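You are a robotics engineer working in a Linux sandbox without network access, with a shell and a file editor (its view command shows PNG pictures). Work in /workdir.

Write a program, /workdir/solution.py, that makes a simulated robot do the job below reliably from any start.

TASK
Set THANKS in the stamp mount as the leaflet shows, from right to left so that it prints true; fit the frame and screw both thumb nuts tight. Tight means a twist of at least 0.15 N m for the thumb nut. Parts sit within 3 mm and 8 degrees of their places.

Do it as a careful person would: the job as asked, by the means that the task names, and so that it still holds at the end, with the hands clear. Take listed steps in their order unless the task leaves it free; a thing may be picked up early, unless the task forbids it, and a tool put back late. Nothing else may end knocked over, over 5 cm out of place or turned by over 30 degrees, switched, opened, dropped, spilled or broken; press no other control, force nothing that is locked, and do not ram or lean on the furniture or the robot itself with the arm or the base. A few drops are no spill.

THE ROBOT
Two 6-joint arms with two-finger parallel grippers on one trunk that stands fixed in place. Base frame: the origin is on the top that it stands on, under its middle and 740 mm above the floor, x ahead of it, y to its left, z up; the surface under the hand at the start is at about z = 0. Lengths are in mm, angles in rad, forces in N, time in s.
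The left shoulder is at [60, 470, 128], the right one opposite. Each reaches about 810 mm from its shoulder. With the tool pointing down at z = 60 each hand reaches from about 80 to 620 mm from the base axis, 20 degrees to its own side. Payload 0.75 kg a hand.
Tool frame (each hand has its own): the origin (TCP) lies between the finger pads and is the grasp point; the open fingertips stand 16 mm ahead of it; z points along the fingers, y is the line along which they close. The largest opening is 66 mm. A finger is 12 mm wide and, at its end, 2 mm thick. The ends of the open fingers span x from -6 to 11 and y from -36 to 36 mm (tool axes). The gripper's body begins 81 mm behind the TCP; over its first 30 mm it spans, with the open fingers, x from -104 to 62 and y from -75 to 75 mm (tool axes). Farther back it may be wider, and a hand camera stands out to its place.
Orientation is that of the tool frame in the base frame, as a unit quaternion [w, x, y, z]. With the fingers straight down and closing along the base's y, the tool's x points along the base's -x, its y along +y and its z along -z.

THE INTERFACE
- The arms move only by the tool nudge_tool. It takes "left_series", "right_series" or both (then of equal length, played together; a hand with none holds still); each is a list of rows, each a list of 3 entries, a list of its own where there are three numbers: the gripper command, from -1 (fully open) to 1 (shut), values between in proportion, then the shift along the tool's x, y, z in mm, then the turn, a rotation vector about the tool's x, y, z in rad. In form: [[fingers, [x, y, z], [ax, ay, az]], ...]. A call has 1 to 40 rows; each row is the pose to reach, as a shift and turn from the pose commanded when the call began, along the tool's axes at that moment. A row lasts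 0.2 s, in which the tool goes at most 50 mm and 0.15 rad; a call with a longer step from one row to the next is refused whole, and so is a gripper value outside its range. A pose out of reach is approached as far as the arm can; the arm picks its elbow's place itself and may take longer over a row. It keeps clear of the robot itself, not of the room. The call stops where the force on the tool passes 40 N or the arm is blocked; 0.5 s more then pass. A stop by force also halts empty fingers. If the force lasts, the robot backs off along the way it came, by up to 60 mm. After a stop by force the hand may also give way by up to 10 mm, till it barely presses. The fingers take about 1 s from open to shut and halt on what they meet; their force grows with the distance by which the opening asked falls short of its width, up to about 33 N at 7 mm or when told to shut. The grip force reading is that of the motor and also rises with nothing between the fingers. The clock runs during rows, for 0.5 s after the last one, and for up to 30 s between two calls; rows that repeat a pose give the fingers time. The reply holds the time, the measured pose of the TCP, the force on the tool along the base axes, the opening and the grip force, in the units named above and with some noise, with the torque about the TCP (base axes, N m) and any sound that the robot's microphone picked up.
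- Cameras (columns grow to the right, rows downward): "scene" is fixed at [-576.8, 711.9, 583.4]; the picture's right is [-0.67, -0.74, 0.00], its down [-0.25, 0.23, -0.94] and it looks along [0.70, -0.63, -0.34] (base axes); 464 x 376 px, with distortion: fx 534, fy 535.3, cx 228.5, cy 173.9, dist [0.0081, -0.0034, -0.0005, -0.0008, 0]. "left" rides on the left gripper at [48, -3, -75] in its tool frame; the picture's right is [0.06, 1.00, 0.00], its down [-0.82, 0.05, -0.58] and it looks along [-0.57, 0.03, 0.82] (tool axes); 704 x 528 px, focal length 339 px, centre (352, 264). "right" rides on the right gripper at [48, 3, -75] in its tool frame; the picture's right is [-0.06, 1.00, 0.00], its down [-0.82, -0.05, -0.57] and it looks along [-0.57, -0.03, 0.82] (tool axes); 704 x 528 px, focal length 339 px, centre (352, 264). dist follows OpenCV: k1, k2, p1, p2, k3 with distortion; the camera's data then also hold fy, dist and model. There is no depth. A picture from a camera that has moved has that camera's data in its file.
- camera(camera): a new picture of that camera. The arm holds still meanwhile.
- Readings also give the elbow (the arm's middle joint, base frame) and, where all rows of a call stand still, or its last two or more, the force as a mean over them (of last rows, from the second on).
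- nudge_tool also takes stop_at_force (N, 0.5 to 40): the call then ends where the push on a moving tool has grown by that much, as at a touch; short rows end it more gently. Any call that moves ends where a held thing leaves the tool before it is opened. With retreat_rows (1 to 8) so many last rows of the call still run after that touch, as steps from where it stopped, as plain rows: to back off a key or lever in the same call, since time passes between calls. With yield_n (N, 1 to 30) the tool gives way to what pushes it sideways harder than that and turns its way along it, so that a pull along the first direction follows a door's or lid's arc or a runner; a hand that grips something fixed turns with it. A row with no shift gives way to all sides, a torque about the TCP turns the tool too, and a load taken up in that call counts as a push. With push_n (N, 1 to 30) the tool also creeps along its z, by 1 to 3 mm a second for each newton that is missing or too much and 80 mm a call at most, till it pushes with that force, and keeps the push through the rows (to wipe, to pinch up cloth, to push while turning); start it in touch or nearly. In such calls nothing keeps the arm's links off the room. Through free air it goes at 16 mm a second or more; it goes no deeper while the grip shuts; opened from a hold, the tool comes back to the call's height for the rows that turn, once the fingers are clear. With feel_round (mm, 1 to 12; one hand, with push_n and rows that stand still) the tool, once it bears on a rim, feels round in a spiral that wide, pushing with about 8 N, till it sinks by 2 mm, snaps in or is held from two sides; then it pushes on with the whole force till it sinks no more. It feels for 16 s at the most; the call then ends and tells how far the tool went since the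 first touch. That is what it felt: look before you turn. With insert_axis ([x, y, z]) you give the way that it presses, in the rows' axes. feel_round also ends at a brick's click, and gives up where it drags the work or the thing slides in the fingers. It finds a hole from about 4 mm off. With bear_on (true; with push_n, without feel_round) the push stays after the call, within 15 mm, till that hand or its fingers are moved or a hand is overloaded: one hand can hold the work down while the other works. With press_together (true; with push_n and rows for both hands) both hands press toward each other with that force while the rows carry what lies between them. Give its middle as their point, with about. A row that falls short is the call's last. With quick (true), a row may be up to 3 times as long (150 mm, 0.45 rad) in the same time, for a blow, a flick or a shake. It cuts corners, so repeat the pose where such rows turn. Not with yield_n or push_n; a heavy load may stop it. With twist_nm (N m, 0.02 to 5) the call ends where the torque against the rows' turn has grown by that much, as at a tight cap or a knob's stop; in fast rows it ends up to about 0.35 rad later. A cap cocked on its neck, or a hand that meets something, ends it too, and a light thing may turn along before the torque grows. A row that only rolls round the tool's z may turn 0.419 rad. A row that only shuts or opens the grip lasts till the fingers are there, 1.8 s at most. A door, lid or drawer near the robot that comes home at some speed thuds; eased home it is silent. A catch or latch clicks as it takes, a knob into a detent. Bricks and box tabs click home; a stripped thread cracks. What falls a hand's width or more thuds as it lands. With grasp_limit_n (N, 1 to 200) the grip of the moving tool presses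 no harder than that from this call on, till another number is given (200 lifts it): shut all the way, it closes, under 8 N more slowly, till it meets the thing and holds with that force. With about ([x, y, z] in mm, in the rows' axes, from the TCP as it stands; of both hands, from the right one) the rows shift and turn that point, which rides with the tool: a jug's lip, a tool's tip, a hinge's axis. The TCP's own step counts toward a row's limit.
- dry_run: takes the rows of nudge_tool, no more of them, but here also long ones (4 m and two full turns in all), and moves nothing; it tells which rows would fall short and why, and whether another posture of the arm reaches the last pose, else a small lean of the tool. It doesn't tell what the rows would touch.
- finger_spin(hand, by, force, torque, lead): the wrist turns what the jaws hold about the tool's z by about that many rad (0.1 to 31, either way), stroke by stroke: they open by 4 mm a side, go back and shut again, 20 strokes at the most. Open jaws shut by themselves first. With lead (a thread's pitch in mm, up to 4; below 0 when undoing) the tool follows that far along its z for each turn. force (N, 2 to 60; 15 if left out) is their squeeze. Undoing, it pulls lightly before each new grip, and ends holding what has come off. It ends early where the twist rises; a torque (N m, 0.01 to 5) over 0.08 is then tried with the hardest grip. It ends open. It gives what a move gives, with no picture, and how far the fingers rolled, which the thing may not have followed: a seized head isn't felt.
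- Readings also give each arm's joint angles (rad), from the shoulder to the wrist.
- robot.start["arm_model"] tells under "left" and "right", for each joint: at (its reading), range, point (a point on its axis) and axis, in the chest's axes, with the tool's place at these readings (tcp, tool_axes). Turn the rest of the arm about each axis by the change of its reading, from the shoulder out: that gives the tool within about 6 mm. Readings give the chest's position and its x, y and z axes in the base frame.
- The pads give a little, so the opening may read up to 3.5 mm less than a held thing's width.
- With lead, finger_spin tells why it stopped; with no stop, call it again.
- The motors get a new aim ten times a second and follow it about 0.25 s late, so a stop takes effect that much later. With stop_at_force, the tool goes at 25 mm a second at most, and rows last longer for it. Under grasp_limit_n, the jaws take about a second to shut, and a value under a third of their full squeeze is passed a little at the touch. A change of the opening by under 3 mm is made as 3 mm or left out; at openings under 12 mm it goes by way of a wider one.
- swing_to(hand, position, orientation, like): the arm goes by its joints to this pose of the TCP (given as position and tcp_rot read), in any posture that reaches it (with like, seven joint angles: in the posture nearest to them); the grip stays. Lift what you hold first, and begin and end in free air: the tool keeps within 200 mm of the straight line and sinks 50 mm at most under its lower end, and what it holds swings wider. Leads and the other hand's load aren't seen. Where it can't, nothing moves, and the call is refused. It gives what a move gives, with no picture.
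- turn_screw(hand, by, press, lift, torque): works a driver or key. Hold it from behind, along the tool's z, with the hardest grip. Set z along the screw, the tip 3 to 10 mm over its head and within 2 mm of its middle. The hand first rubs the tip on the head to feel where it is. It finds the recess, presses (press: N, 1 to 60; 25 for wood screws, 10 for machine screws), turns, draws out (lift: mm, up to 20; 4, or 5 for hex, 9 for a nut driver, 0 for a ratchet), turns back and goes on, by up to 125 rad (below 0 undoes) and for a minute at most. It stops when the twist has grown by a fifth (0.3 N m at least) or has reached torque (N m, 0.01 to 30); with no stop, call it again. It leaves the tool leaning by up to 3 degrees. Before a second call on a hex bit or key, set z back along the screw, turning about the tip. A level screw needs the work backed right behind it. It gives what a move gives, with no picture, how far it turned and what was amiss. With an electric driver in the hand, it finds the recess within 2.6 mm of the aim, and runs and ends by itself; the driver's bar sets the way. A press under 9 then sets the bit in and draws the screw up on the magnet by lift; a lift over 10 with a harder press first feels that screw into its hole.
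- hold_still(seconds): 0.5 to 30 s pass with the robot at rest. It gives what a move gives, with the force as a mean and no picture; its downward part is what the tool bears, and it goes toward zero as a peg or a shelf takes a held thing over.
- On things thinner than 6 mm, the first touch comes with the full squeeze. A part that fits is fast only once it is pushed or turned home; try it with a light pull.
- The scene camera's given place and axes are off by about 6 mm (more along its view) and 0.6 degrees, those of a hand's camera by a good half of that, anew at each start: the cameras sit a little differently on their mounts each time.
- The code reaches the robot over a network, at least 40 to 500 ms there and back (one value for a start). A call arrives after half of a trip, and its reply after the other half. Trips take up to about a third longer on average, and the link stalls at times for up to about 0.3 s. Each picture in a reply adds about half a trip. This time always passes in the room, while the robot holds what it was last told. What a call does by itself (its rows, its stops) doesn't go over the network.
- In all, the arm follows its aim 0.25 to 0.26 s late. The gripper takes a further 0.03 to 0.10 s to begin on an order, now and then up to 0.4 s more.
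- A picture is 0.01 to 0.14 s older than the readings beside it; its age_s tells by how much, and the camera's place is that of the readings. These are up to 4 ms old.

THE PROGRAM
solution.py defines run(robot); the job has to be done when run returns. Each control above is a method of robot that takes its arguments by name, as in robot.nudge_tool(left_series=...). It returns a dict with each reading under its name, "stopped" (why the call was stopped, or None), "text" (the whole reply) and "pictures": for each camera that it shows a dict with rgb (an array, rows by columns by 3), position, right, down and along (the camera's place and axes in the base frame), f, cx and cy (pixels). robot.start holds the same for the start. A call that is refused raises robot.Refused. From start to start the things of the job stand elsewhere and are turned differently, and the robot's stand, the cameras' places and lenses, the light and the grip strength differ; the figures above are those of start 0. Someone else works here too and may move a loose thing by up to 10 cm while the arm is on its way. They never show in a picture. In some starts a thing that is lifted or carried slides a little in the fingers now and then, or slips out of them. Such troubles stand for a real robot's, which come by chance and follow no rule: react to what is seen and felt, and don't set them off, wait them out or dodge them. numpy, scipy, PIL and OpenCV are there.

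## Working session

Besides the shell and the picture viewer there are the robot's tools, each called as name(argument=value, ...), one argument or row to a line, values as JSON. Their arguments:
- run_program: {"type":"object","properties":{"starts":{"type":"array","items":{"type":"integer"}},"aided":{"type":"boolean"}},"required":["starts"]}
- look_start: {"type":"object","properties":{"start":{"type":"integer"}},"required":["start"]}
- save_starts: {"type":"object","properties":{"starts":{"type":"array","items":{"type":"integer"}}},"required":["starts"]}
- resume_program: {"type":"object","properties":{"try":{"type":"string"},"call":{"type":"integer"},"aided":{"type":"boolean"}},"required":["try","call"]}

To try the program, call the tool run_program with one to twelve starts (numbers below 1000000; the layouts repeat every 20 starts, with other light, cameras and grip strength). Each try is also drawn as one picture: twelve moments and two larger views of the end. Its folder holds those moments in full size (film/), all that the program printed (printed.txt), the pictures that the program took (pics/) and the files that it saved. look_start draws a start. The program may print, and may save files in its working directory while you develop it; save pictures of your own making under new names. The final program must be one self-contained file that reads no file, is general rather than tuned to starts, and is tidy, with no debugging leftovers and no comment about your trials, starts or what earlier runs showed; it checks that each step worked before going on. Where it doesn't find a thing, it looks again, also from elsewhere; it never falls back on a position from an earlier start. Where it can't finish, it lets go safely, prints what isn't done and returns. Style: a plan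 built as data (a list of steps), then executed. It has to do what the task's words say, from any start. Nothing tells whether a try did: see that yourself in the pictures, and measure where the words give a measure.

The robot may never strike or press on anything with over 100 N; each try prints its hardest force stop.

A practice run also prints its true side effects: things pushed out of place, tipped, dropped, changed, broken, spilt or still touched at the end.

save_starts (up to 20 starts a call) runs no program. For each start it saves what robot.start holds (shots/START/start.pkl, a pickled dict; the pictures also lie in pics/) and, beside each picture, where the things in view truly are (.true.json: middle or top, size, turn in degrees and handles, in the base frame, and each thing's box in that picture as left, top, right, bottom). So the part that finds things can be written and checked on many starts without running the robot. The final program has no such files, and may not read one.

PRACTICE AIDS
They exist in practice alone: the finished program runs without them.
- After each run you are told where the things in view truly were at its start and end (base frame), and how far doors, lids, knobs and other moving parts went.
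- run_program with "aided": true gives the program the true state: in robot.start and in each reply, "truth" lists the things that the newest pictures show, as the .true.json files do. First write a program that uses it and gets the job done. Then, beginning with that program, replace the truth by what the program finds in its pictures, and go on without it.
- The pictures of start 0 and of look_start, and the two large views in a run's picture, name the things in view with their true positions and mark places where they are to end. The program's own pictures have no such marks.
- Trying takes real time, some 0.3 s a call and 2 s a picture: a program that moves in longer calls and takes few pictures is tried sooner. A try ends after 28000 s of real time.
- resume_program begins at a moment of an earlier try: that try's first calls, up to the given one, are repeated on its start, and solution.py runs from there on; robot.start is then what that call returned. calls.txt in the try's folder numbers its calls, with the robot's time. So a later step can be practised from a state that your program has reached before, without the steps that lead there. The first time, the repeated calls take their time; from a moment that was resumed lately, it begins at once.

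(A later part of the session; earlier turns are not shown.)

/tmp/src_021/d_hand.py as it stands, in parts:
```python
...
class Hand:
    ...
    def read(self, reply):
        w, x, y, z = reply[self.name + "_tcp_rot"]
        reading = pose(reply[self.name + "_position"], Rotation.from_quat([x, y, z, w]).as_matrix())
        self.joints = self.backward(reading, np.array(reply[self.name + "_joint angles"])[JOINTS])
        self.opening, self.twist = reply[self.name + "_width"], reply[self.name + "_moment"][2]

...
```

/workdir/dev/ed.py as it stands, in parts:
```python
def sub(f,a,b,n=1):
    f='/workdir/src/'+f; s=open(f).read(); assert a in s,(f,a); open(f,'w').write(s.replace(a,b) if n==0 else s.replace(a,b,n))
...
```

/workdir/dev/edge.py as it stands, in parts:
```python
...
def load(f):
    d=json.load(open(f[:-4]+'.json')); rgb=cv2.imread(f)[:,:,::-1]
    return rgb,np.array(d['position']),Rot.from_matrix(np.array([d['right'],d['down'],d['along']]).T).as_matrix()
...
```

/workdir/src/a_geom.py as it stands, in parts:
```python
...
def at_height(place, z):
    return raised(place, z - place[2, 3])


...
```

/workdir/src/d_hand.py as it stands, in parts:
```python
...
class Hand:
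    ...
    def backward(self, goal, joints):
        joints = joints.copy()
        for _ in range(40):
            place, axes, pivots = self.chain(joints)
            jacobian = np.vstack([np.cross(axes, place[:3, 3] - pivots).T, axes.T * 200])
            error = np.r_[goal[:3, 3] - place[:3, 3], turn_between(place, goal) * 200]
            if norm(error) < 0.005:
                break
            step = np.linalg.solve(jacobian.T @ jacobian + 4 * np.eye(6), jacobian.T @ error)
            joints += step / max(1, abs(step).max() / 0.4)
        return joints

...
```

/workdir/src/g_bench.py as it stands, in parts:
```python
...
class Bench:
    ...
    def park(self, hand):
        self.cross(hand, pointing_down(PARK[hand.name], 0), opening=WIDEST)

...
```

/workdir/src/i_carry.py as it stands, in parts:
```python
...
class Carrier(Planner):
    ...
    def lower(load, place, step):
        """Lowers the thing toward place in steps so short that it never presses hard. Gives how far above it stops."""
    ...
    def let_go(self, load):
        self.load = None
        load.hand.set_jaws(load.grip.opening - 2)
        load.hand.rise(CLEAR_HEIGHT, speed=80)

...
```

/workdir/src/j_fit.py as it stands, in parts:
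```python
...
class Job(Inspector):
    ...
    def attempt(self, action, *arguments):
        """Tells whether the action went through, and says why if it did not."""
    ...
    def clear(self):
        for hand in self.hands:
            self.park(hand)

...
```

```bash
cd /workdir; cat src/h_plan.py src/i_carry.py
```

```text
# ---------------------------------------------------------------- choosing grasps

class Grip:
    """A way to hold a thing: the tool's pose in its axes, its width in the fingers, and whether it can be fitted so."""

    def __init__(self, cost, grasp, width, final):
        self.cost, self.grasp, self.width, self.final, self.opening = cost, grasp, width, final, width + 11


def grips(height, width, yaws, final_lean, cost=0.0, pitches=(0, -0.08, 0.08, -0.16, 0.16, -0.26, 0.26, 0.38, 0.5, 0.6, 0.68)):
    """Grips from above, upright and leaning, with the fingertips at that height on the thing."""
    return [Grip(cost + 12 * abs(roll) + 4 * abs(pitch),
                 pointing_down((0, 0, height + 3 * abs(pitch)), yaw) @ pose(axes=spin((roll, pitch, 0))) @ pose(-FINGERTIP),
                 width, max(abs(roll), abs(pitch)) <= final_lean)
            for yaw in yaws for roll in (0, -0.06, 0.06, -0.11, 0.11, -0.16, 0.16) for pitch in pitches]


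ALONG, ACROSS, ALL_ROUND = (0, np.pi), (-np.pi / 2, np.pi / 2), np.arange(12) * np.pi / 6
RIGHTING = (1.0, 1.12, 1.25, 1.4, 1.57, 1.8)
GRIPS = dict.fromkeys(LETTERS, grips(11.5, 22, ALONG, 0.3) + grips(11.5, BLOCK_WIDTH, ACROSS, -1) +
                      grips(13, 22, ALONG, -1, 0, RIGHTING) + grips(11, BLOCK_WIDTH, ACROSS, -1, 0, RIGHTING))
GRIPS["frame"] = grips(-7, 42, ACROSS, 0.1) + grips(-3, 42, ACROSS, 0.1, 0.8) + grips(1, 42, ACROSS, 0.1, 1.6)
GRIPS["nut"] = grips(2.2, 26, ALL_ROUND, 0) + grips(2.2, 26, ALONG, -1, 0, RIGHTING)
# What each thing takes up, as upright prisms: middle in y, half length in x and y, rounding beyond that, top.
BULK = dict.fromkeys(LETTERS, [(0, 9.5, 15, 0, 8), (0, 9.5, 11, 0, LETTER_TOP)])
BULK.update(nut=[(0, 0, 0, 13, NUT_HEIGHT)], frame=[(0, 21, 106, 0, FRAME_THICKNESS)],
            rest=[(0, 8, 80, 0, REST_HEIGHT), (-66, 28, 7, 0, REST_HEIGHT), (66, 28, 7, 0, REST_HEIGHT)],
            mount=[(0, 40, 133, 0, 9.4), (0, 25, 108, 0, MOUNT_TOP), (-STUD_Y, 0, 0, 3, STUD_TOP), (STUD_Y, 0, 0, 3, STUD_TOP)],
            pole=[(0, 0, 0, 53, 42), (0, 0, 0, 46, 68), (0, 0, 0, 32, 108), (0, 0, 0, 22, 160)])
RELAY_COST, POOR_SIGHT_COST = 1.2, 0.3
STEEPEST = 0.82


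def finger_points(opening):
    """Points on the outside of the fingers, in the tool's axes."""
    side, across, up = grid((-1, 1), (0, 0.5, 1), (0, 4, 8, 12, 17, 24, 32, 42, 54)).T
    return np.c_[-1.5 - 0.37 * up + across * (9.8 + 0.57 * up), side * (opening / 2 + 2.5 + 0.55 * up), 16 - up]


def body_points():
    """Points round the gripper's body and the wrist, in the tool's axes."""
    half = np.array([(62, 40), (30, 75), (-35, 75), (-70, 55), (-104, 35)])
    rim = np.vstack([half, half[::-1] * (1, -1)])
    levels = [(rim, -81), (rim, -111), (rim * 0.8, -160)]
    return np.vstack([np.c_[corners, np.full(len(rim), z)] for corners, z in levels] +
                     [edge[0] for corners, z in levels for edge in loop(corners, z, 25)])


BODY_POINTS = body_points()


def gaps(points, name, place):
    """How far each point is from the thing."""
    local = carry(inverse(place), points)
    if name == "leaflet":
        x, y, z = local.T
        return np.max([(LEAFLET_LEAN * z - x) / np.hypot(1, LEAFLET_LEAN), abs(y) - LEAFLET_HALF - 8, x - LEAFLET_DEPTH], axis=0) - 6
    y, half_x, half_y, rounding, top = np.array(BULK[kind_of(name)], float).T
    beyond = np.stack([abs(local[:, :1]) - half_x, abs(local[:, 1:2] - y) - half_y])
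    beside = norm(np.maximum(beyond, 0), axis=0) + np.minimum(beyond.max(0), 0) - rounding
    return np.maximum(beside, local[:, 2:] - top).min(1)


def tipped(name, place, grasp):
    """The upright place, or where the tool would lean too far for that, the thing on its edge, ready to tip onto it."""
    back, points = -(place @ grasp)[:3, 2], SHAPES[kind_of(name)].points
    place = moved(place, turn=max(0, np.arccos(min(back[2], 1)) - STEEPEST) * unit(np.cross(back, UP)))
    return raised(place, points[:, 2].min() - (points @ place[2, :3]).min())


class Move:
    """A way to take a thing: the hand, its grip, and where it can put the thing, if at its goal."""

    def __init__(self, cost, hand, grip, seat):
        self.cost, self.hand, self.grip, self.seat = cost, hand, grip, seat


class Planner(Bench):
    def seats(self, name):
        """The places, in the mount's axes, at which the thing may end."""
        if name == "frame":
            return [upright((0, 0, FRAME_SEAT), yaw) for yaw in (0, np.pi)]
        if name in NUTS:
            seats = [upright((0, y, NUT_SEAT), yaw) for y in (-STUD_Y, STUD_Y) for yaw in ALL_ROUND]
            taken = [self.places[other] for other in self.fitted if other in NUTS and other != name]
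            return [seat for seat in seats if all(apart(self.places["mount"] @ seat, nut) > 20 for nut in taken)]
        y = (WORD.index(name) + 0.5) * BLOCK_WIDTH - RECESS_END
        return [upright((0, y, RECESS_FLOOR), -np.pi / 2)]

    def crowding(self, name, hand, tool, grip):
        """A cost that grows as the hand comes near anything but the named thing."""
        fingers = carry(tool, np.vstack([finger_points(grip.opening), finger_points(grip.width)]))
        body = carry(tool, BODY_POINTS)
        points = np.vstack([fingers, body])
        room = min(gaps(points, other, place).min() for other, place in self.places.items() if other != name)
        way_in = np.linspace(0, 1, 6)[:, None, None] * (self.set_back(hand, tool) - tool)[:3, 3] + body + 40 * UP
        room = min(room, body[:, 2].min() - 8, gaps(way_in.reshape(-1, 3), "leaflet", self.places["leaflet"]).min())
        return 0.02 * max(0, 15 - room) + 0.3 * max(0, 4 - room) + 1.5 * max(0, -room, 0.5 - fingers[:, 2].min())

    @staticmethod
    def serves(hand, tool):
        return hand.reaches(tool) and hand.reaches(at_height(tool, CLEAR_HEIGHT))

    def seat_for(self, name, hand, grip):
        """A seat to which the hand can bring the thing in that grip."""
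        tools = [(seat, self.places["mount"] @ seat @ grip.grasp) for seat in self.seats(name) if grip.final]
        tools = [(seat, tool) for seat, tool in tools
                 if abs(tool[:3, 0] @ self.places["mount"][:3, 1]) > 0.9 and hand.may_reach(at_height(tool, CLEAR_HEIGHT))]
        tools.sort(key=lambda pair: abs(hand.joints_for(pair[1])[5]))
        return next((seat for seat, tool in tools if self.serves(hand, tool)), None)

    def choose(self, name, place, worst=14.0):
        """The cheapest way to take the thing from that place."""
        best = Move(worst, None, None, None)
        for grip in sorted(GRIPS[kind_of(name)], key=lambda grip: grip.cost):
            if grip.cost >= best.cost:
                break
            tool = place @ grip.grasp
            for hand in filter(lambda hand: hand.may_reach(tool), reversed(self.hands)):
                cost = grip.cost + self.crowding(name, hand, tool, grip)
                if cost < best.cost and self.serves(hand, tool):
                    seat = self.seat_for(name, hand, grip)
                    if seat is None:
                        cost += RELAY_COST
                    elif name in LETTERS and (seat @ grip.grasp)[1, 0] < 0:
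                        cost += POOR_SIGHT_COST
                    if cost < best.cost:
                        best = Move(cost, hand, grip, seat)
        return best

    def relay_place(self, name, hand, grip, grasp):
        """A free place on the table from which the thing can be brought to its seat, or else the one it came from."""
        spots = grid(np.arange(120, 420, 12), np.arange(-160, 160, 12), [0])
        room = np.min([gaps(spots, other, place) for other, place in self.places.items() if other != name], axis=0)
        far = [norm(spots[:, :2] - each.pivots[0, :2], axis=1) for each in self.hands]
        own = far[self.hands.index(hand)]
        badness = np.maximum(far[1] - 545, 0) + np.maximum(own - 555, 0) + 3 * np.maximum(45 - room, 0)
        best = (8.0, self.places[name])
        for k in np.argsort(badness + 0.01 * norm(spots - hand.tool[:3, 3], axis=1))[:120:4]:
            for place in (upright(spots[k], yaw) for yaw in ALL_ROUND):
                tool = tipped(name, place, grasp) @ grasp
                cost = 0.01 * badness[k] + self.crowding(name, hand, tool, grip)
                if room[k] > 24 and cost < best[0] and self.serves(hand, tool):
                    onward = self.choose(name, place, min(best[0] - cost, RELAY_COST))
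                    if onward.seat is not None:
                        best = (cost + onward.cost, tipped(name, place, grasp))
            if best[0] < 0.2:
                break
        return best[1]


# ---------------------------------------------------------------- taking, carrying and putting down

class Load:
    """The thing in a hand, the way in which it was to be taken, and the tool's pose in its axes as last seen."""

    def __init__(self, name, move, grasp):
        self.name, self.hand, self.grip, self.seat, self.grasp = name, move.hand, move.grip, move.seat, grasp

    @property
    def place(self):
        return self.hand.tool @ inverse(self.grasp)

    def move(self, *places, **options):
        self.hand.move(*(place @ self.grasp for place in places), **options)


def holds(hand, grip):
    return -4.5 < hand.opening - grip.width < 1.5


def alike(name, place, other):
    """The same place, turned as near to other as the thing's symmetry allows."""
    if name in NUTS:
        return place @ upright((0, 0, 0), yaw_of(inverse(place) @ other))
    if name in ("H", "N", "frame") and place[:3, 0] @ other[:3, 0] < 0:
        return place @ upright((0, 0, 0), np.pi)
    return place


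# How far each kind of thing is sought from where it should lie in the fingers, and how freely it is then fitted.
IN_FINGERS = dict.fromkeys(LETTERS, (grid(around(6, 1), around(3, 1), np.arange(-4, 11, 2), [0], around(0.1, 0.1), [0]),
                                     (3, 1.5, 1.5, 0.04, 0.08, 0.04)))
IN_FINGERS.update(frame=(IN_FINGERS["T"][0], (3, 1.5, 1.5, 0.004, 0.04, 0.02)),
                  nut=(grid(around(4, 1), around(2, 1), np.arange(-2, 7), [0], [0], [0]), (3, 1.5, 1, 0.004, 0.008, 0.002)))
ON_TABLE = dict.fromkeys(LETTERS, (3, 3, 1, 0.008, 0.008, 0.1))
ON_TABLE.update(nut=(3, 3, 0.2, 0.002, 0.002, 0.001))


class Carrier(Planner):
    def spot(self, name, view):
        """Fits the loose thing in a picture taken near it. Tells whether it is there, and notes it as lost if not."""
        kind, known = kind_of(name), self.places[name]
        in_view = self.take_stock([view])
        if name == "frame" or known[2, 3] > 4 or tilt_of(known) > 0.15:
            view.covers = [(self.stamp("mount"), self.places["mount"])]
            offsets = grid(around(6, 1.5), around(6, 1.5), around(3, 3), [0], [0], around(0.045, 0.015))
            fit = view.search(SHAPES[kind], known, offsets, 2.0, (3, 3, 1.5, 0.01, 0.01, 0.05))
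            there = fit.sound(0.7, 100) if name == "frame" else fit.sound(0.5, 20)
        else:
            fit = view.refine(SHAPES[kind], self.places[name], ON_TABLE[kind])
            there = name in in_view and fit.sound(0.5 if name in NUTS else 0.62)
        note('spot', name, fit.place, fit.hits, fit.share, there, truth(name))  #dev
        self.places[name] = alike(name, fit.place, known)
        if not there:
            self.lose(name, known)
        return there

    def lose(self, name, place):
        self.places.pop(name, None)
        self.traces[name] = place[:3, 3] * (1, 1, 0)

    def approach(self, name):
        """Brings a hand over the thing and sees it there. Gives the way to take it."""
        for _ in range(6):
            self.look_for(name)
            known = self.places[name]
            move = self.choose(name, known)
            if move.hand is None:
                self.lose(name, known)
                raise Trouble(f"no hand can get at {name}")
            note('approach', name, move.hand.name, move.cost, known @ move.grip.grasp, 'direct' if move.seat is not None else 'relay')  #dev
            self.travel(move.hand, known @ move.grip.grasp, opening=WIDEST)
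            move.hand.move(raised(known @ move.grip.grasp, 42), speed=120)
            if self.spot(name, move.hand.look()):
                place = self.places[name]
                cost = self.crowding(name, move.hand, place @ move.grip.grasp, move.grip)
                if apart(known, place) < 9 and norm(turn_between(known, place)) < 0.2 and cost < move.cost + 1:
                    return move
        raise Trouble(f"{name} does not show where it was seen")

    def look_for(self, name):
        """Finds the thing if it is lost: first round where it was, then anywhere on the table."""
        if name not in self.places and name in self.traces:
            self.look_round(name, self.traces.pop(name))
        for stations in TOURS:
            if name not in self.places:
                views = self.tour(stations)
                self.take_stock(views)
                if name == "frame":
                    self.note_frame(views)
        if name not in self.places:
            raise Trouble(f"{name} is not to be found")

    def lookouts(self, name, point):
        """Hands and their poses from which the point shows well, each from another side."""
        hands = sorted(self.hands, key=lambda hand: norm(point - hand.pivots[0]))
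        x, y, _ = point - hands[0].pivots[0]
        shifts = sorted(grid(around(160, 40), around(160, 40), [0]), key=norm)
        for yaw in np.arctan2(y, x) + np.array([0, 1.9, -1.9]):
            for hand, shift in itertools.product(hands, shifts):
                goal = pointing_down(point + shift + 125 * UP, yaw) @ pose((25, 0, 0))
                right, down, ahead = carry(inverse(goal @ hand.eye), point)
                if abs(right) < 0.6 * ahead and -0.5 * ahead < down < -0.15 * ahead and hand.may_reach(goal):
                    if self.crowding(name, hand, goal, GRIPS["nut"][0]) < 0.2 and hand.reaches(goal):
                        yield hand, goal
                        break

    def strays(self, name, view, point):
        """The patches of the thing's colour near the point that no other thing accounts for."""
        others = [carry(place, MARKS[kind_of(other)]) for other, place in self.places.items() if kind_of(other) in MARKS]
        for pixel, size in blobs(view, kind_of(name)):
            own = all(norm(view.ground(pixel, mark[2]) - mark) > 13 for mark in others)
            if own and norm(view.ground(pixel, 15) - point) < 140 and not self.is_printed(view, view.ground(pixel, 10)):
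                yield size, view, pixel

    def look_round(self, name, point):
        """Looks closely for a thing that may have fallen over, or onto something."""
        views = []
        for hand, goal in self.lookouts(name, point):
            self.travel(hand, goal, opening=WIDEST)
            views.append(hand.look())
            if name in self.take_stock(views[-1:]) and self.spot(name, views[-1]):
                return
        if name == "frame":
            return self.note_frame(views)
        for view in views:
            view.covers = [(self.stamp("mount"), self.places["mount"])]
        strays = [stray for view in views for stray in self.strays(name, view, point)]
        for _, view, pixel in sorted(strays, key=lambda stray: -stray[0])[:3]:
            fit = find_fallen(kind_of(name), views, view, pixel)
            note('fallen', name, len(views), len(strays), fit.place, fit.hits, fit.share, carry(fit.place, 14 * UP), truth(name))  #dev
            if fit.sound(0.55, 50):
                self.places[name] = fit.place
                return

    def take(self, name):
        move = self.approach(name)
        hand, grip = move.hand, move.grip
        goal = self.places[name] @ grip.grasp
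        hand.move(raised(goal, 24), speed=80, opening=grip.opening)
        error = hand.settle(goal, (1.5, 2.2, 1.5), speed=50)
        load = Load(name, move, inverse(self.places[name]) @ hand.tool)
        if (abs(error[:3]) < 3.2).all():
            hand.set_jaws(0)
        note('take', name, dd(error), hand.opening, TRACE.last[hand.name + '_grasp_force'])  #dev
        if not holds(hand, grip):
            raise Trouble(f"the grasp on {name} missed")
        self.load = load
        return load

    def inspect_load(self, load):
        """Sees how the thing lies in the fingers. Gives the picture."""
        view, shape = load.hand.look(), SHAPES[kind_of(load.name)]
        view.covers = [(self.stamp("mount"), self.places["mount"])]
        guess, (offsets, slack) = load.place, IN_FINGERS[kind_of(load.name)]
        fit = view.search(shape, guess, offsets, 2.0, slack, view.tool[:3, :3])
        note('held', load.name, dd(difference(guess, fit.place)), fit.hits, fit.share, fit.place, truth(load.name), load.hand.opening)  #dev
        if not holds(load.hand, load.grip) or not fit.sound(0.5):
            raise Trouble(f"{load.name} is not in the fingers as it should be")
        load.grasp = inverse(fit.place) @ view.tool
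        view.covers = [(shape, fit.place)]
        return view

    def stamp(self, base, without=None):
        """The shape of the mount, or of its body alone, with the parts fitted so far."""
        parts = [(FITTED_SHAPES[kind_of(name)], place) for name, place in self.fitted.items() if name != without]
        return joined([(SHAPES[base], STILL), *parts])

    @staticmethod
    def lower(load, place, step):
        """Lowers the thing toward place in steps so short that it never presses hard. Gives how far above it stops."""
        gap = aim = load.place[2, 3] - place[2, 3]
        for _ in range(20):
            deepest = max(gap - step - 1.5, -2.0)
            aim = max(min(aim, gap) - step, deepest)
            load.move(raised(place, aim), speed=25, pressing=True)
            before, gap = gap, load.place[2, 3] - place[2, 3]
            note('  lower', dd(difference(place, load.place)), force(load.hand)[0], truth(load.name))  #dev
            if gap < 0.7 or before - gap < 0.6 and aim == deepest:
                break
        return gap

    def let_go(self, load):
        self.load = None
        load.hand.set_jaws(load.grip.opening - 2)
        load.hand.rise(CLEAR_HEIGHT, speed=80)

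    def put_down(self, load):
        """Puts the thing down where it can be taken better."""
        if load.name != "frame":
            place = self.relay_place(load.name, load.hand, load.grip, load.grasp)
        elif "rest" in self.places:
            place = alike("frame", raised(self.places["rest"], REST_HEIGHT), load.place)
        else:
            place = self.places["frame"]
        note('relay', place, place @ load.grasp)  #dev
        self.travel(load.hand, place @ load.grasp)
        load.move(raised(place, 32), speed=100)
        with suppress(Trouble):
            self.inspect_load(load)
        load.move(raised(place, 6), speed=60)
        self.lower(load, place, 3.2)
        self.places[load.name] = upright((*load.place[:2, 3], place[2, 3] * (load.name == "frame")), yaw_of(load.place))
        self.let_go(load)
```

```bash
cd /workdir; cat src/j_fit.py src/z_run.py; cat dev/build.py dev/trace.py dev/brief.py dev/lib.py
```

```text
# ---------------------------------------------------------------- seeing how the parts sit

# For each kind of part: where it is sought round its seat, how freely it is then fitted, and how far off it may sit.
IN_MOUNT = dict.fromkeys(LETTERS, (grid(around(1, 1), np.arange(-3, 7, 0.75), (0, 4, 8), [0], [0], [0]),
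                                   (1, 1.5, 0.6, 0.01, 0.01, 0.03), (2, 3.0, 1.5, 0.05, 0.05, 0.07)))
IN_MOUNT["frame"] = (grid([0], [0], np.arange(0, 20, 1.5), around(0.12, 0.015), [0], [0]),
                     (1, 1, 1.5, 0.02, 0.005, 0.01), (2, 2.5, 1.5, 0.015, 0.05, 0.05))
IN_MOUNT["nut"] = (grid([0], [0], np.arange(0, 8, 0.5), [0], [0], [0]),
                   (0.4, 0.4, 1.5, 0.003, 0.003, 0.001), (2, 2, 2.2, 0.05, 0.05, np.pi))


class Inspector(Carrier):
    def see_mount(self, view, without=None):
        """The place of the mount's body, which has some play in its plate, as this picture shows it."""
        guess = self.places["mount"]
        offsets = grid(around(4, 0.8), around(4, 0.8), around(1.5, 1.5), [0], [0], [0])
        fit = view.search(self.stamp("mount", without), guess, offsets, 1.5, (2, 2, 1.5, 0.0005, 0.0005, 0.01))
        offsets = grid(around(3, 0.5), around(1, 0.5), [0], [0], [0], around(0.02, 0.005))
        fit = view.search(self.stamp("body", without), fit.place, offsets, 1.0, (1, 1, 0.7, 0.003, 0.003, 0.015))
        note('mount', dd(difference(guess, fit.place)), fit.hits, fit.share)  #dev
        if not fit.sound(0.45, 25):
            raise Trouble("the mount does not show where it was")
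        return fit.place

    def home(self, name):
        """The seat nearest to where the fitted part lies."""
        return min(self.seats(name), key=lambda seat: norm((seat - self.fitted[name])[:2] * (9, 9, 9, 1)))

    def is_home(self, name):
        home, place = self.home(name), self.fitted[name]
        return (abs(np.r_[(place - home)[:3, 3], turn_between(home, place)]) < IN_MOUNT[kind_of(name)][2]).all()

    def see_fitted(self, hand, doubtful=None):
        """Looks into the mount and notes how the parts lie. Gives its place, and the parts seen at their seats."""
        view, seated = hand.look(), set()
        if doubtful:
            view.covers = [(FITTED_SHAPES[kind_of(doubtful)], self.places["mount"] @ self.fitted[doubtful])]
        mount = self.see_mount(view, doubtful)
        for name in self.fitted:
            guess, (offsets, slack, _) = mount @ self.home(name), IN_MOUNT[kind_of(name)]
            if name == "frame" or apart(view.camera, guess) < 0.85 * (view.camera[2, 3] - guess[2, 3]):
                view.covers = [(self.stamp("mount", without=name), mount)]
                shape = FITTED_SHAPES[kind_of(name)]
                fit = view.refine(shape, guess, slack, (3, 2, 2), mount[:3, :3])
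                if not fit.sound(0.85, 28):
                    fit = view.search(shape, guess, offsets, 1.0, slack, mount[:3, :3])
                if fit.sound(0.4 if name in NUTS else 0.6, 28):
                    self.fitted[name] = inverse(mount) @ fit.place
                    self.places[name] = self.places["mount"] @ self.fitted[name]
                    seated |= {name} if self.is_home(name) else set()
                if fit.hits: note('   fitted', name, inverse(mount) @ fit.place, fit.hits, fit.share, name in seated, truth(name))  #dev
        return mount, seated

    def look_along(self, y):
        """Brings a hand over that point of the mount's axis, with its camera looking toward the middle."""
        goal = self.places["mount"] @ pointing_down((0, y, CLEAR_HEIGHT + 5), -np.sign(y) * np.pi / 2)
        for hand in sorted(self.hands, key=lambda hand: norm(goal[:3, 3] - hand.pivots[0])):
            if hand.reaches(goal):
                self.travel(hand, goal, opening=WIDEST)
                return hand
        raise Trouble("no hand reaches the mount")

    def check(self, *names):
        """Makes sure that the parts sit at their seats; those that don't are to be done again, if nothing covers them."""
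        doubts = set(names)
        ends = [1.35 * self.fitted[name][1, 3] for name in names if name in NUTS]
        for y in (*ends, *((45, -45, 10, -10) if doubts - set(NUTS) else np.multiply(ends, 0.8))):
            doubts -= self.see_fitted(self.look_along(y))[1]
            if not doubts:
                return
        for name in doubts:
            if name in NUTS:
                self.done.discard(("tighten", name))
            elif not set(self.fitted) & (set(NUTS) if name == "frame" else {"frame"}):
                self.take_back(name)
        raise Trouble(f"not seen at its seat: {', '.join(sorted(doubts))}")

    def take_back(self, name):
        del self.fitted[name]
        self.done.discard(("fit", name))


# ---------------------------------------------------------------- fitting the parts

# Where a part is aimed on its first and later tries to go in, in mm from its seat.
AIMS = [(0, 0), (0, 0), (0, 0.8), (0, -0.8), (0.8, 0), (-0.8, 0), (0, 0), (0, 1.6), (0, -1.6), (0, 0)]
# Twists as the wrist reads them, which is with about 0.05 N m of its own friction.
FIRM_TWIST, LEAST_TWIST = 0.3, 0.23
STROKE = 2.6
NUT_GRIP = grips(4.5, 26, [0], 0)[0]
TRIES = 5


class Job(Inspector):
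    def fit(self, name):
        if name in self.fitted:
            return None if name in NUTS else self.check(name)
        load = self.take(name)
        for _ in range(3):
            if load.seat is None:
                self.put_down(load)
                load = self.take(name)
        if load.seat is None:
            raise Trouble(f"no hand can bring {name} to its seat")
        return {"frame": self.set_frame, "nut": self.set_nut}.get(kind_of(name), self.set_block)(load)

    def hover(self, load, aim):
        """Brings the thing to aim, in the mount's axes, and sees both anew. Gives the mount's place."""
        self.travel(load.hand, self.places["mount"] @ aim @ load.grasp)
        load.move(self.places["mount"] @ aim, speed=90)
        return self.see_mount(self.inspect_load(load))

    def peck(self, load, mount, goal, clear, step):
        """Lowers the thing to goal from that far above it; where it catches, lifts it and aims anew."""
        for aim in (moved(goal, (x, y, 0)) for x, y in AIMS):
            load.move(mount @ raised(aim, clear), speed=40)
            mount = self.see_mount(self.inspect_load(load))
            if self.lower(load, mount @ aim, step) < 2.2:
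                return mount
        raise Trouble(f"{load.name} does not go in")

    def leave(self, load):
        self.fitted[load.name] = load.seat
        self.places[load.name] = self.places["mount"] @ load.seat
        self.let_go(load)
        if load.name not in self.see_fitted(load.hand, load.name)[1]:
            self.check(load.name)

    def set_block(self, load):
        """Sets the block in where there is room, and slides it to the right against the one before."""
        def aside(y, z):
            return moved(load.seat, (0, y, z))

        index, rim = WORD.index(load.name), MOUNT_TOP - RECESS_FLOOR
        before, after = WORD[index - 1:index], WORD[index + 1:index + 2]
        short = max(0, (self.fitted[before] - self.home(before))[1, 3]) if before in self.fitted else 0
        room = 0.5 if after in self.fitted else 3.5 + short
        mount = self.hover(load, aside(room, 38))
        load.move(mount @ aside(room, 31), mount @ aside(room, rim + 8), speed=50)
        if not after:
            room = 0.5
            load.move(mount @ aside(-short, rim + 5), speed=20)
        mount = self.peck(load, mount, aside(room, 2.5), rim + 1, 3.2)
        for lead in (2.5, 4.5, 6.5):
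            load.move(mount @ aside(-lead, 1.5), speed=20, pressing=True)
            note('slid', dd(difference(mount @ load.seat, load.place)), force(load.hand), truth(load.name))  #dev
            if (inverse(mount) @ load.place - load.seat)[1, 3] < 0.5:
                break
        load.move(mount @ aside(-lead, -1.2), speed=20, pressing=True)
        self.leave(load)

    def set_frame(self, load):
        """Threads the frame onto the studs as far as the fingertips under it allow, and lets it slide home."""
        mount = self.hover(load, raised(load.seat, 34))
        height = max(0, MOUNT_TOP + 1.5 - carry(load.seat @ load.grasp, FINGERTIP)[2])
        self.peck(load, mount, raised(load.seat, height), 23 - height, 2.6)
        note('frame let go', dd(difference(mount @ load.seat, load.place)), truth('frame'))  #dev
        self.leave(load)

    def set_nut(self, load):
        """Puts the nut onto its stud and gives it a first turn."""
        start = raised(load.seat, STUD_TOP - NUT_SEAT - 5)
        self.peck(load, self.hover(load, raised(start, 31)), start, 10, 2.6)
        self.fitted[load.name], self.places[load.name], self.load = start, self.places["mount"] @ start, None
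        self.stroke(load.name, load.hand)

    def grip_nut(self, name, hand, mount):
        """Comes down on the nut on its stud with the wrist turned back, and shuts the fingers."""
        yaw = yaw_of(hand.tool @ inverse(NUT_GRIP.grasp)) + hand.wound + STROKE
        self.fitted[name] = at_height(self.fitted[name], max(self.fitted[name][2, 3], NUT_SEAT))
        goal = upright(carry(mount, self.fitted[name][:3, 3]), yaw) @ NUT_GRIP.grasp
        hand.rise(goal[2, 3] + 16, speed=80)
        hand.move(raised(goal, 16), opening=NUT_GRIP.opening)
        error = hand.settle(goal, (2.2, 2.5, 2.0), speed=40)
        note('grip', dd(error), truth(name), truth('mount'))  #dev
        if (abs(error[:3]) > 3.5).any():
            raise Trouble(f"the fingers do not get round {name}")
        hand.set_jaws(0)
        if not holds(hand, NUT_GRIP):
            if hand.opening < 15:
                self.take_back(name)
                self.lose(name, self.places[name])
            raise Trouble(f"the grasp on {name} missed")

    def stroke(self, name, hand, gently=False):
        """Turns the gripped nut as far as the wrist goes, or till it is firm, and lets go. Gives the highest twist."""
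        start, readings, twists = hand.wound, [0.0], [0.0]
        hand.relax(press=4)
        free = not gently and hand.roll(STROKE - start, twist_nm=0.1)
        self.fitted[name] = raised(self.fitted[name], (start - hand.wound) / (2 * np.pi))
        note('stroke', hand.wound - start, hand.tool, hand.opening, force(hand), self.fitted[name][2, 3], truth(name), truth('mount'))  #dev
        while not free and len(twists) < 17 and hand.wound < 2.98 and max(twists) < min(FIRM_TWIST, twists[-1] + 0.1):
            hand.roll(0.035)
            readings.append(hand.twist)
            twists.append(np.mean(readings[-2:]))
            note('tighten', hand.twist, hand.opening, truth(name), truth('mount'))  #dev
        hand.set_jaws(NUT_GRIP.opening + 3)
        return max(twists)

    def tighten(self, name):
        """Turns the nut down till two grips running find it firm, and sees that it bears on the frame."""
        hand = self.look_along(self.fitted[name][1, 3])
        mount, _ = self.see_fitted(hand, name)
        twists = [0.0, 0.0]
        while min(twists[-2:]) < LEAST_TWIST:
            if len(twists) > 18:
                raise Trouble(f"{name} does not come tight")
            self.grip_nut(name, hand, mount)
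            twists.append(self.stroke(name, hand, gently=twists[-1] >= LEAST_TWIST))
        self.check(name)
        print(f"The {name} is tight: the wrist read {twists[-2]:.2f} and {twists[-1]:.2f} N m.")

    def recover(self):
        """Empties the hands after a trouble: puts down what is still held, or notes where it fell."""
        load = self.load
        if load and holds(load.hand, load.grip):
            return self.put_down(load)
        self.load = None
        if load and load.seat is not None and apart(load.place, self.places["mount"] @ load.seat) < 8:
            self.fitted[load.name] = load.seat
            self.places[load.name] = self.places["mount"] @ load.seat
        elif load:
            self.lose(load.name, load.place)
        for hand in self.hands:
            if hand.grip > 0.9:
                hand.set_jaws(min(hand.opening + 12, WIDEST))
            hand.rise(CLEAR_HEIGHT, speed=80)
        return None

    def attempt(self, action, *arguments):
        """Tells whether the action went through, and says why if it did not."""
        try:
            action(*arguments)
        except (Trouble, self.robot.Refused) as trouble:
            print(f"{' '.join([action.__name__, *arguments])}: {trouble}")
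            note('TROUBLE', action.__name__, *arguments, trouble)  #dev
            return False
        return True

    def clear(self):
        for hand in self.hands:
            self.park(hand)

    def execute(self, plan):
        """Does the first step that is not done, until none is left or one has failed too often."""
        failures = Counter()
        while (step := next((step for step in plan if step not in self.done), None)) and failures[step] < TRIES:
            checkpoint(self, step)  #dev
            if self.attempt(getattr(self, step[0]), *step[1:]):
                self.done.add(step)
            else:
                failures[step] += 1
                self.attempt(self.recover)
        checkpoint(self, ('end',))  #dev
        self.attempt(self.clear)
        left = [" ".join(step) for step in plan if step not in self.done]
        print(f"Not done: {'; '.join(left)}." if left else f"{WORD} is set, the frame is on and both nuts are tight.")


PLAN = [
    ("survey",),
    *(("fit", letter) for letter in WORD),
    ("check", *WORD),
    ("fit", "frame"),
    *((step, nut) for nut in NUTS for step in ("fit", "tighten")),
    ("check", *WORD, "frame", *NUTS),
]


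def run(robot):
    Job(robot).execute(PLAN)
"""build.py [--final] [--last N] [--resume RUN STEP] [--extra file]"""
import glob,argparse,pickle,base64,zlib,re
a=argparse.ArgumentParser(); a.add_argument('--final',action='store_true'); a.add_argument('--last',type=int); a.add_argument('--resume',nargs=2); a.add_argument('--extra'); a.add_argument('-o',default='/workdir/solution.py'); a=a.parse_args()
s=''.join(open(f).read() for f in sorted(glob.glob('/workdir/src/[a-z]_*.py')))
if a.final:
    s=''.join(l for l in s.splitlines(True) if not l.rstrip().endswith('#dev'))
else:
    st,first,call='',0,0
    if a.resume:
        n,_,st=a.resume[0].partition('/'); d=glob.glob(f'/workdir/runs/{int(n):03d}_start{st or chr(42)}')[0]; first=int(a.resume[1]); call,blob=pickle.load(open(d+'/log.pkl','rb'))[1][first]
        st=base64.b64encode(zlib.compress(blob)).decode(); print('resume',d.split('/')[-1],'call',call)
    s+=open('/workdir/dev/trace.py').read()+f'\nSTATE,FIRST,LAST,CALL0={st!r},{first},{a.last},{call}\nEXTRA={(open(a.extra).read() if a.extra else "")!r}\n'
open(a.o,'w').write(s); compile(s,'s','exec'); print(len(s.splitlines()),'lines')


# ---- dev only
import pickle as _pickle, base64 as _b64, time as _time, zlib as _zlib, traceback as _tb
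np.set_printoptions(precision=2, suppress=True, linewidth=200)
class Trace:
    def __init__(s, robot):
        s.r, s.log, s.start, s.Refused = robot, [], robot.start, robot.Refused
        s.truth, s.pics, s.states, s.t = robot.start.get('truth'), 0, {}, 0
        s.log.append(('start', {}, s.slim(robot.start)))
    def slim(s, rep):
        return {**rep, 'pictures': {k: {a: b for a, b in v.items() if a != 'rgb'} for k, v in rep.get('pictures', {}).items()}}
    def __getattr__(s, m):
        def call(**kw):
            rep = getattr(s.r, m)(**kw); s.log.append((m, kw, s.slim(rep)))
            s.truth = rep.get('truth') or s.truth; s.t = rep.get('time_s', s.t); s.pics += m == 'camera'
            if m != 'camera': s.last = rep
            if rep['stopped'] or 'short by' in rep['text'] or m == 'finger_spin' or 'sound' in rep['text']:
                note('REPLY', m, rep['stopped'], [l for l in rep['text'].split('\n') if not l.startswith(('left_', 'right_', 'chest', 'time_s', 'left joints', 'right joints'))])
            return rep
        return call
TRACE = None
def note(*a):
    f = lambda x: f'{x:.2f}' if isinstance(x, (float, np.floating)) else (show(x) if isinstance(x, np.ndarray) and x.shape == (4, 4) else str(x))
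    if not TRACE: return print(*map(f, a))
    print(f'[{len(TRACE.log) - 1 + CALL0} p{TRACE.pics} {TRACE.t:.0f}s]', *map(f, a), file=open('notes.txt', 'a'))
def show(p):
    return f'<{p[0,3]:.1f} {p[1,3]:.1f} {p[2,3]:.1f} y{np.degrees(yaw_of(p if p[2,2] > 0 else p @ pose(axes=DOWN))):.1f} t{np.degrees(p[0,2]):.1f},{np.degrees(p[1,2]):.1f}>'
def dd(d): return '(' + ' '.join(f'{x:.1f}' for x in d[:3]) + ' | ' + ' '.join(f'{x:.1f}' for x in np.degrees(d[3:])) + ')'
def truth(name):
    key = {'frame': 'metal frame', 'mount': 'stamp mount'}.get(name, 'thumb nut' if 'nut' in name else f'letter {name.lower()} block')
    return ['{:.0f},{:.0f},{:.0f}/{:.0f}/{:.0f}'.format(*t['centre'], t['yaw'], t['tilt']) for t in (TRACE and TRACE.truth) or [] if t['name'] == key]
def force(hand): return TRACE.last[hand.name + '_ft_force'], TRACE.last[hand.name + '_moment']
def dump_state(job):
    d = lambda o, skip: {k: v for k, v in vars(o).items() if k not in skip}
    return _pickle.dumps((d(job, ('hands', 'robot', 'load')), [d(h, ('robot',)) for h in job.hands]))
def load_state(blob, robot):
    j, hs = _pickle.loads(blob); job = Job.__new__(Job); vars(job).update(j); job.robot = robot; job.hands = []; job.load = None; job.done = j.get('done', set()); job.traces = j.get('traces', {})
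    for h in hs:
        o = Hand.__new__(Hand); vars(o).update(h); o.robot = robot; job.hands.append(o)
    if isinstance(job.fitted, list): job.fitted = {n: job.seats(n)[0] for n in job.fitted}
    return job
def checkpoint(job, k):
    if TRACE:
        n = max(TRACE.states, default=FIRST - 1) + 1
        TRACE.states[n] = (len(TRACE.log) - 1 + CALL0, dump_state(job)); note('==== STEP', n, *k)
def run(robot):
    global TRACE
    TRACE = Trace(robot); t0 = _time.process_time()
    try:
        job = load_state(_zlib.decompress(_b64.b64decode(STATE)), TRACE) if STATE else Job(TRACE)
        if EXTRA: exec(EXTRA, {**globals(), 'job': job})
        else: job.execute(PLAN[:LAST])
    except Exception:
        note(_tb.format_exc()); print(_tb.format_exc()[-200:])
    finally:
        note('END cpu', _time.process_time() - t0)
        _pickle.dump((TRACE.log, TRACE.states), open('log.pkl', 'wb'))
"""brief.py RUN [starts]: one line per start: per step seconds, pecks(p), relay(R), slides(s), settle retries(o), troubles"""
import sys,glob,re
run=int(sys.argv[1]); 
for d in sorted(glob.glob(f'/workdir/runs/{run:03d}_start*'),key=lambda d:int(d.split('start')[-1])):
    s=d.split('start')[-1]
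    if sys.argv[2:] and s not in sys.argv[2:]: continue
    try: L=open(d+'/notes.txt').read().splitlines()
    except OSError: continue
    steps=[]; tr=[]
    for l in L:
        m=re.match(r'\[(\d+) p(\d+) (\d+)s\] (.*)',l)
        if not m: tr.append('   '+l[:150]); continue
        t,x=int(m[3]),m[4]
        if x.startswith('==== STEP'):
            w=x.split(); steps.append(dict(n=w[2],name=(w[3][:2] if w[3]!='fit' else '')+(w[4][:2] if len(w)>4 and w[3]!='check' else ''),t=t,held=0,R=0,s=[],o=0,h='',tw=[]))
            continue
        if not steps: continue
        c=steps[-1]
        if x.startswith('approach'): c['h']+=x.split(' left ')[1:] and 'l' or 'r'
        if x.startswith('held'):
            c['held']+=1; v=list(map(float,re.search(r'\((.*?)\)',x)[1].replace('|','').split()))
            if max(map(abs,v[:3]))>1.9 or max(map(abs,v[3:]))>4: c['s'].append('%.0f,%.0f,%.0f/%.0f'%(*v[:3],max(map(abs,v[3:]))))
        if x.startswith('relay'): c['R']+=1
        if x.startswith('settle off'): c['o']+=1
        if x.startswith('TROUBLE'): tr.append(f'   #{c["n"]} c{m[1]} p{m[2]} '+x[8:].replace('did not get through its move: ','').replace('; the commanded pose is now the measured one','')[:130])
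        if x.startswith('REPLY') and 'sound' in x: tr.append(f'   #{c["n"]} c{m[1]} '+x[x.index('sound')-10:][:70])
        if x.startswith('END'): cpu=x.split()[-1]
    out=[]
    for a,b in zip(steps,steps[1:]):
        p=a['held']-a['R']-1
        out.append(a['name']+(':'+a['h'] if a['h'] not in('','r') else '')+('R'*a['R'])+(f' p{p}' if p>1 else '')+(f' o{a["o"]}' if a['o']>1 else '')+(' s'+';'.join(a['s']) if a['s'] else ''))
    print(f'{s}: {t}s cpu{cpu} |',' | '.join(out)); print(*tr,sep='\n',end='\n' if tr else '')
import glob
for _f in sorted(glob.glob('/workdir/src/[a-z]_*.py'))+['/workdir/dev/trace.py']: exec(compile(open(_f).read(),_f,'exec'))
import pickle,json
from PIL import Image
CALL0=0
class FakeRobot:
    Refused=RuntimeError
    def __init__(s,start): s.start=start
def rundir(n):
    n,_,st=str(n).partition('/'); return glob.glob(f'/workdir/runs/{int(n):03d}_start{st or chr(42)}')[0]
class Replay:
    """returns the logged replies of a run in order (optionally from a checkpoint)"""
    Refused=RuntimeError
    def __init__(s,n,step=None):
        s.d=rundir(n); s.log,s.states=pickle.load(open(s.d+'/log.pkl','rb')); s.k=0
        fs=[f for f in sorted(glob.glob(s.d+'/pics/*.png')) if not f.split('/')[-1].startswith('000')]
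        cams=[i for i,l in enumerate(s.log) if l[0]=='camera']; s.files=dict(zip(cams,fs[len(fs)-len(cams):])); s.cams=cams
        s.start=s.log[0][2]; s.call0=min([c for c,_ in s.states.values()] or [0])
        if step is not None: s.k=s.states[step][0]-s.call0
    def reply(s,k):
        m,kw,rep=s.log[k]
        if m=='camera': rep={**rep,'pictures':{c:{**p,'rgb':np.array(Image.open(s.files[k]).convert('RGB'))} for c,p in rep['pictures'].items()}}
        return rep
    def __getattr__(s,m):
        def call(**kw):
            s.k+=1
            assert s.log[s.k][0]==m,(s.k,m,s.log[s.k][0])
            return s.reply(s.k)
        return call
    def job(s,step=None): return load_state(s.states[max(s.states) if step is None else step][1],s)
    def view(s,job,p):
        """p-th picture (from 1)"""
        k=s.cams[p-1]; name=s.log[k][1]['camera']; h=[h for h in job.hands if h.name==name][0]
        h.read([l[2] for l in s.log[:k] if name+'_position' in l[2]][-1]); s.k=k-1; return h.look()
def draw(view,items,scale=2,crop=None,gamma=0.8):
    im=(255*np.clip(view.image[...,::-1]/255,0,1)**gamma).astype(np.uint8); im=cv2.resize(im,None,fx=scale,fy=scale,interpolation=cv2.INTER_CUBIC)
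    for k,(shape,place) in enumerate(items):
        for p in view.outline(shape,place)[1]: cv2.circle(im,tuple(np.clip(((p+.5)*scale-.5)*16,-1e6,1e6).astype(int)),12,[(0,255,0),(255,255,0),(255,0,255),(0,255,255)][k%4],-1,cv2.LINE_AA,4)
    return im if crop is None else im[crop[1]*scale:crop[3]*scale,crop[0]*scale:crop[2]*scale]
```

```bash
cd /workdir; cat dev/ed.py; cat > /tmp/e.py <<'EOF'
exec(open('/workdir/dev/ed.py').read())
sub('j_fit','''    def clear(self):
        for hand in self.hands:
            self.park(hand)
''','''    def clear(self):
        """Lowers whatever is still held till it bears on something, lets go, and takes the hands away."""
        if load := self.load:
            with suppress(Trouble):
                self.lower(load, at_height(load.place, 0), 3.2)
            self.let_go(load)
        for hand in self.hands:
            self.park(hand)
''')
sub('j_fit','''                self.attempt(self.recover)
''','''                if not any(self.attempt(self.recover) for _ in range(3)):
                    break
''')
sub('i_carry','for _ in range(20):\n            deepest','for _ in range(40):\n            deepest')
EOF
python3 /tmp/e.py; python3 dev/build.py; nproc
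```

```text
def sub(f,a,b,n=1):
    f='/workdir/src/'+f; s=open(f).read(); assert a in s,(f,a); open(f,'w').write(s.replace(a,b) if n==0 else s.replace(a,b,n))
def between(f,a,b,new):
    """replace from marker a up to (not incl.) marker b (None: end)"""
    f='/workdir/src/'+f; s=open(f).read(); i=s.index(a); j=len(s) if b is None else s.index(b,i); open(f,'w').write(s[:i]+new+s[j:])
1714 lines
2Traceback (most recent call last):
  File "/tmp/e.py", line 2, in <module>
    sub('j_fit','''    def clear(self):
    ~~~^^^^^^^^^^^^^^^^^^^^^^^^^^^^^^^^
            for hand in self.hands:
            ^^^^^^^^^^^^^^^^^^^^^^^
    ...<8 lines>...
                self.park(hand)
                ^^^^^^^^^^^^^^^
    ''')
    ^^^^
  File "<string>", line 2, in sub
FileNotFoundError: [Errno 2] No such file or directory: '/workdir/src/j_fit'
```

```bash
cd /workdir; sed -i "s/sub('j_fit'/sub('j_fit.py'/; s/sub('i_carry'/sub('i_carry.py'/" /tmp/e.py; python3 /tmp/e.py; python3 dev/build.py
```

```text
1720 lines
```

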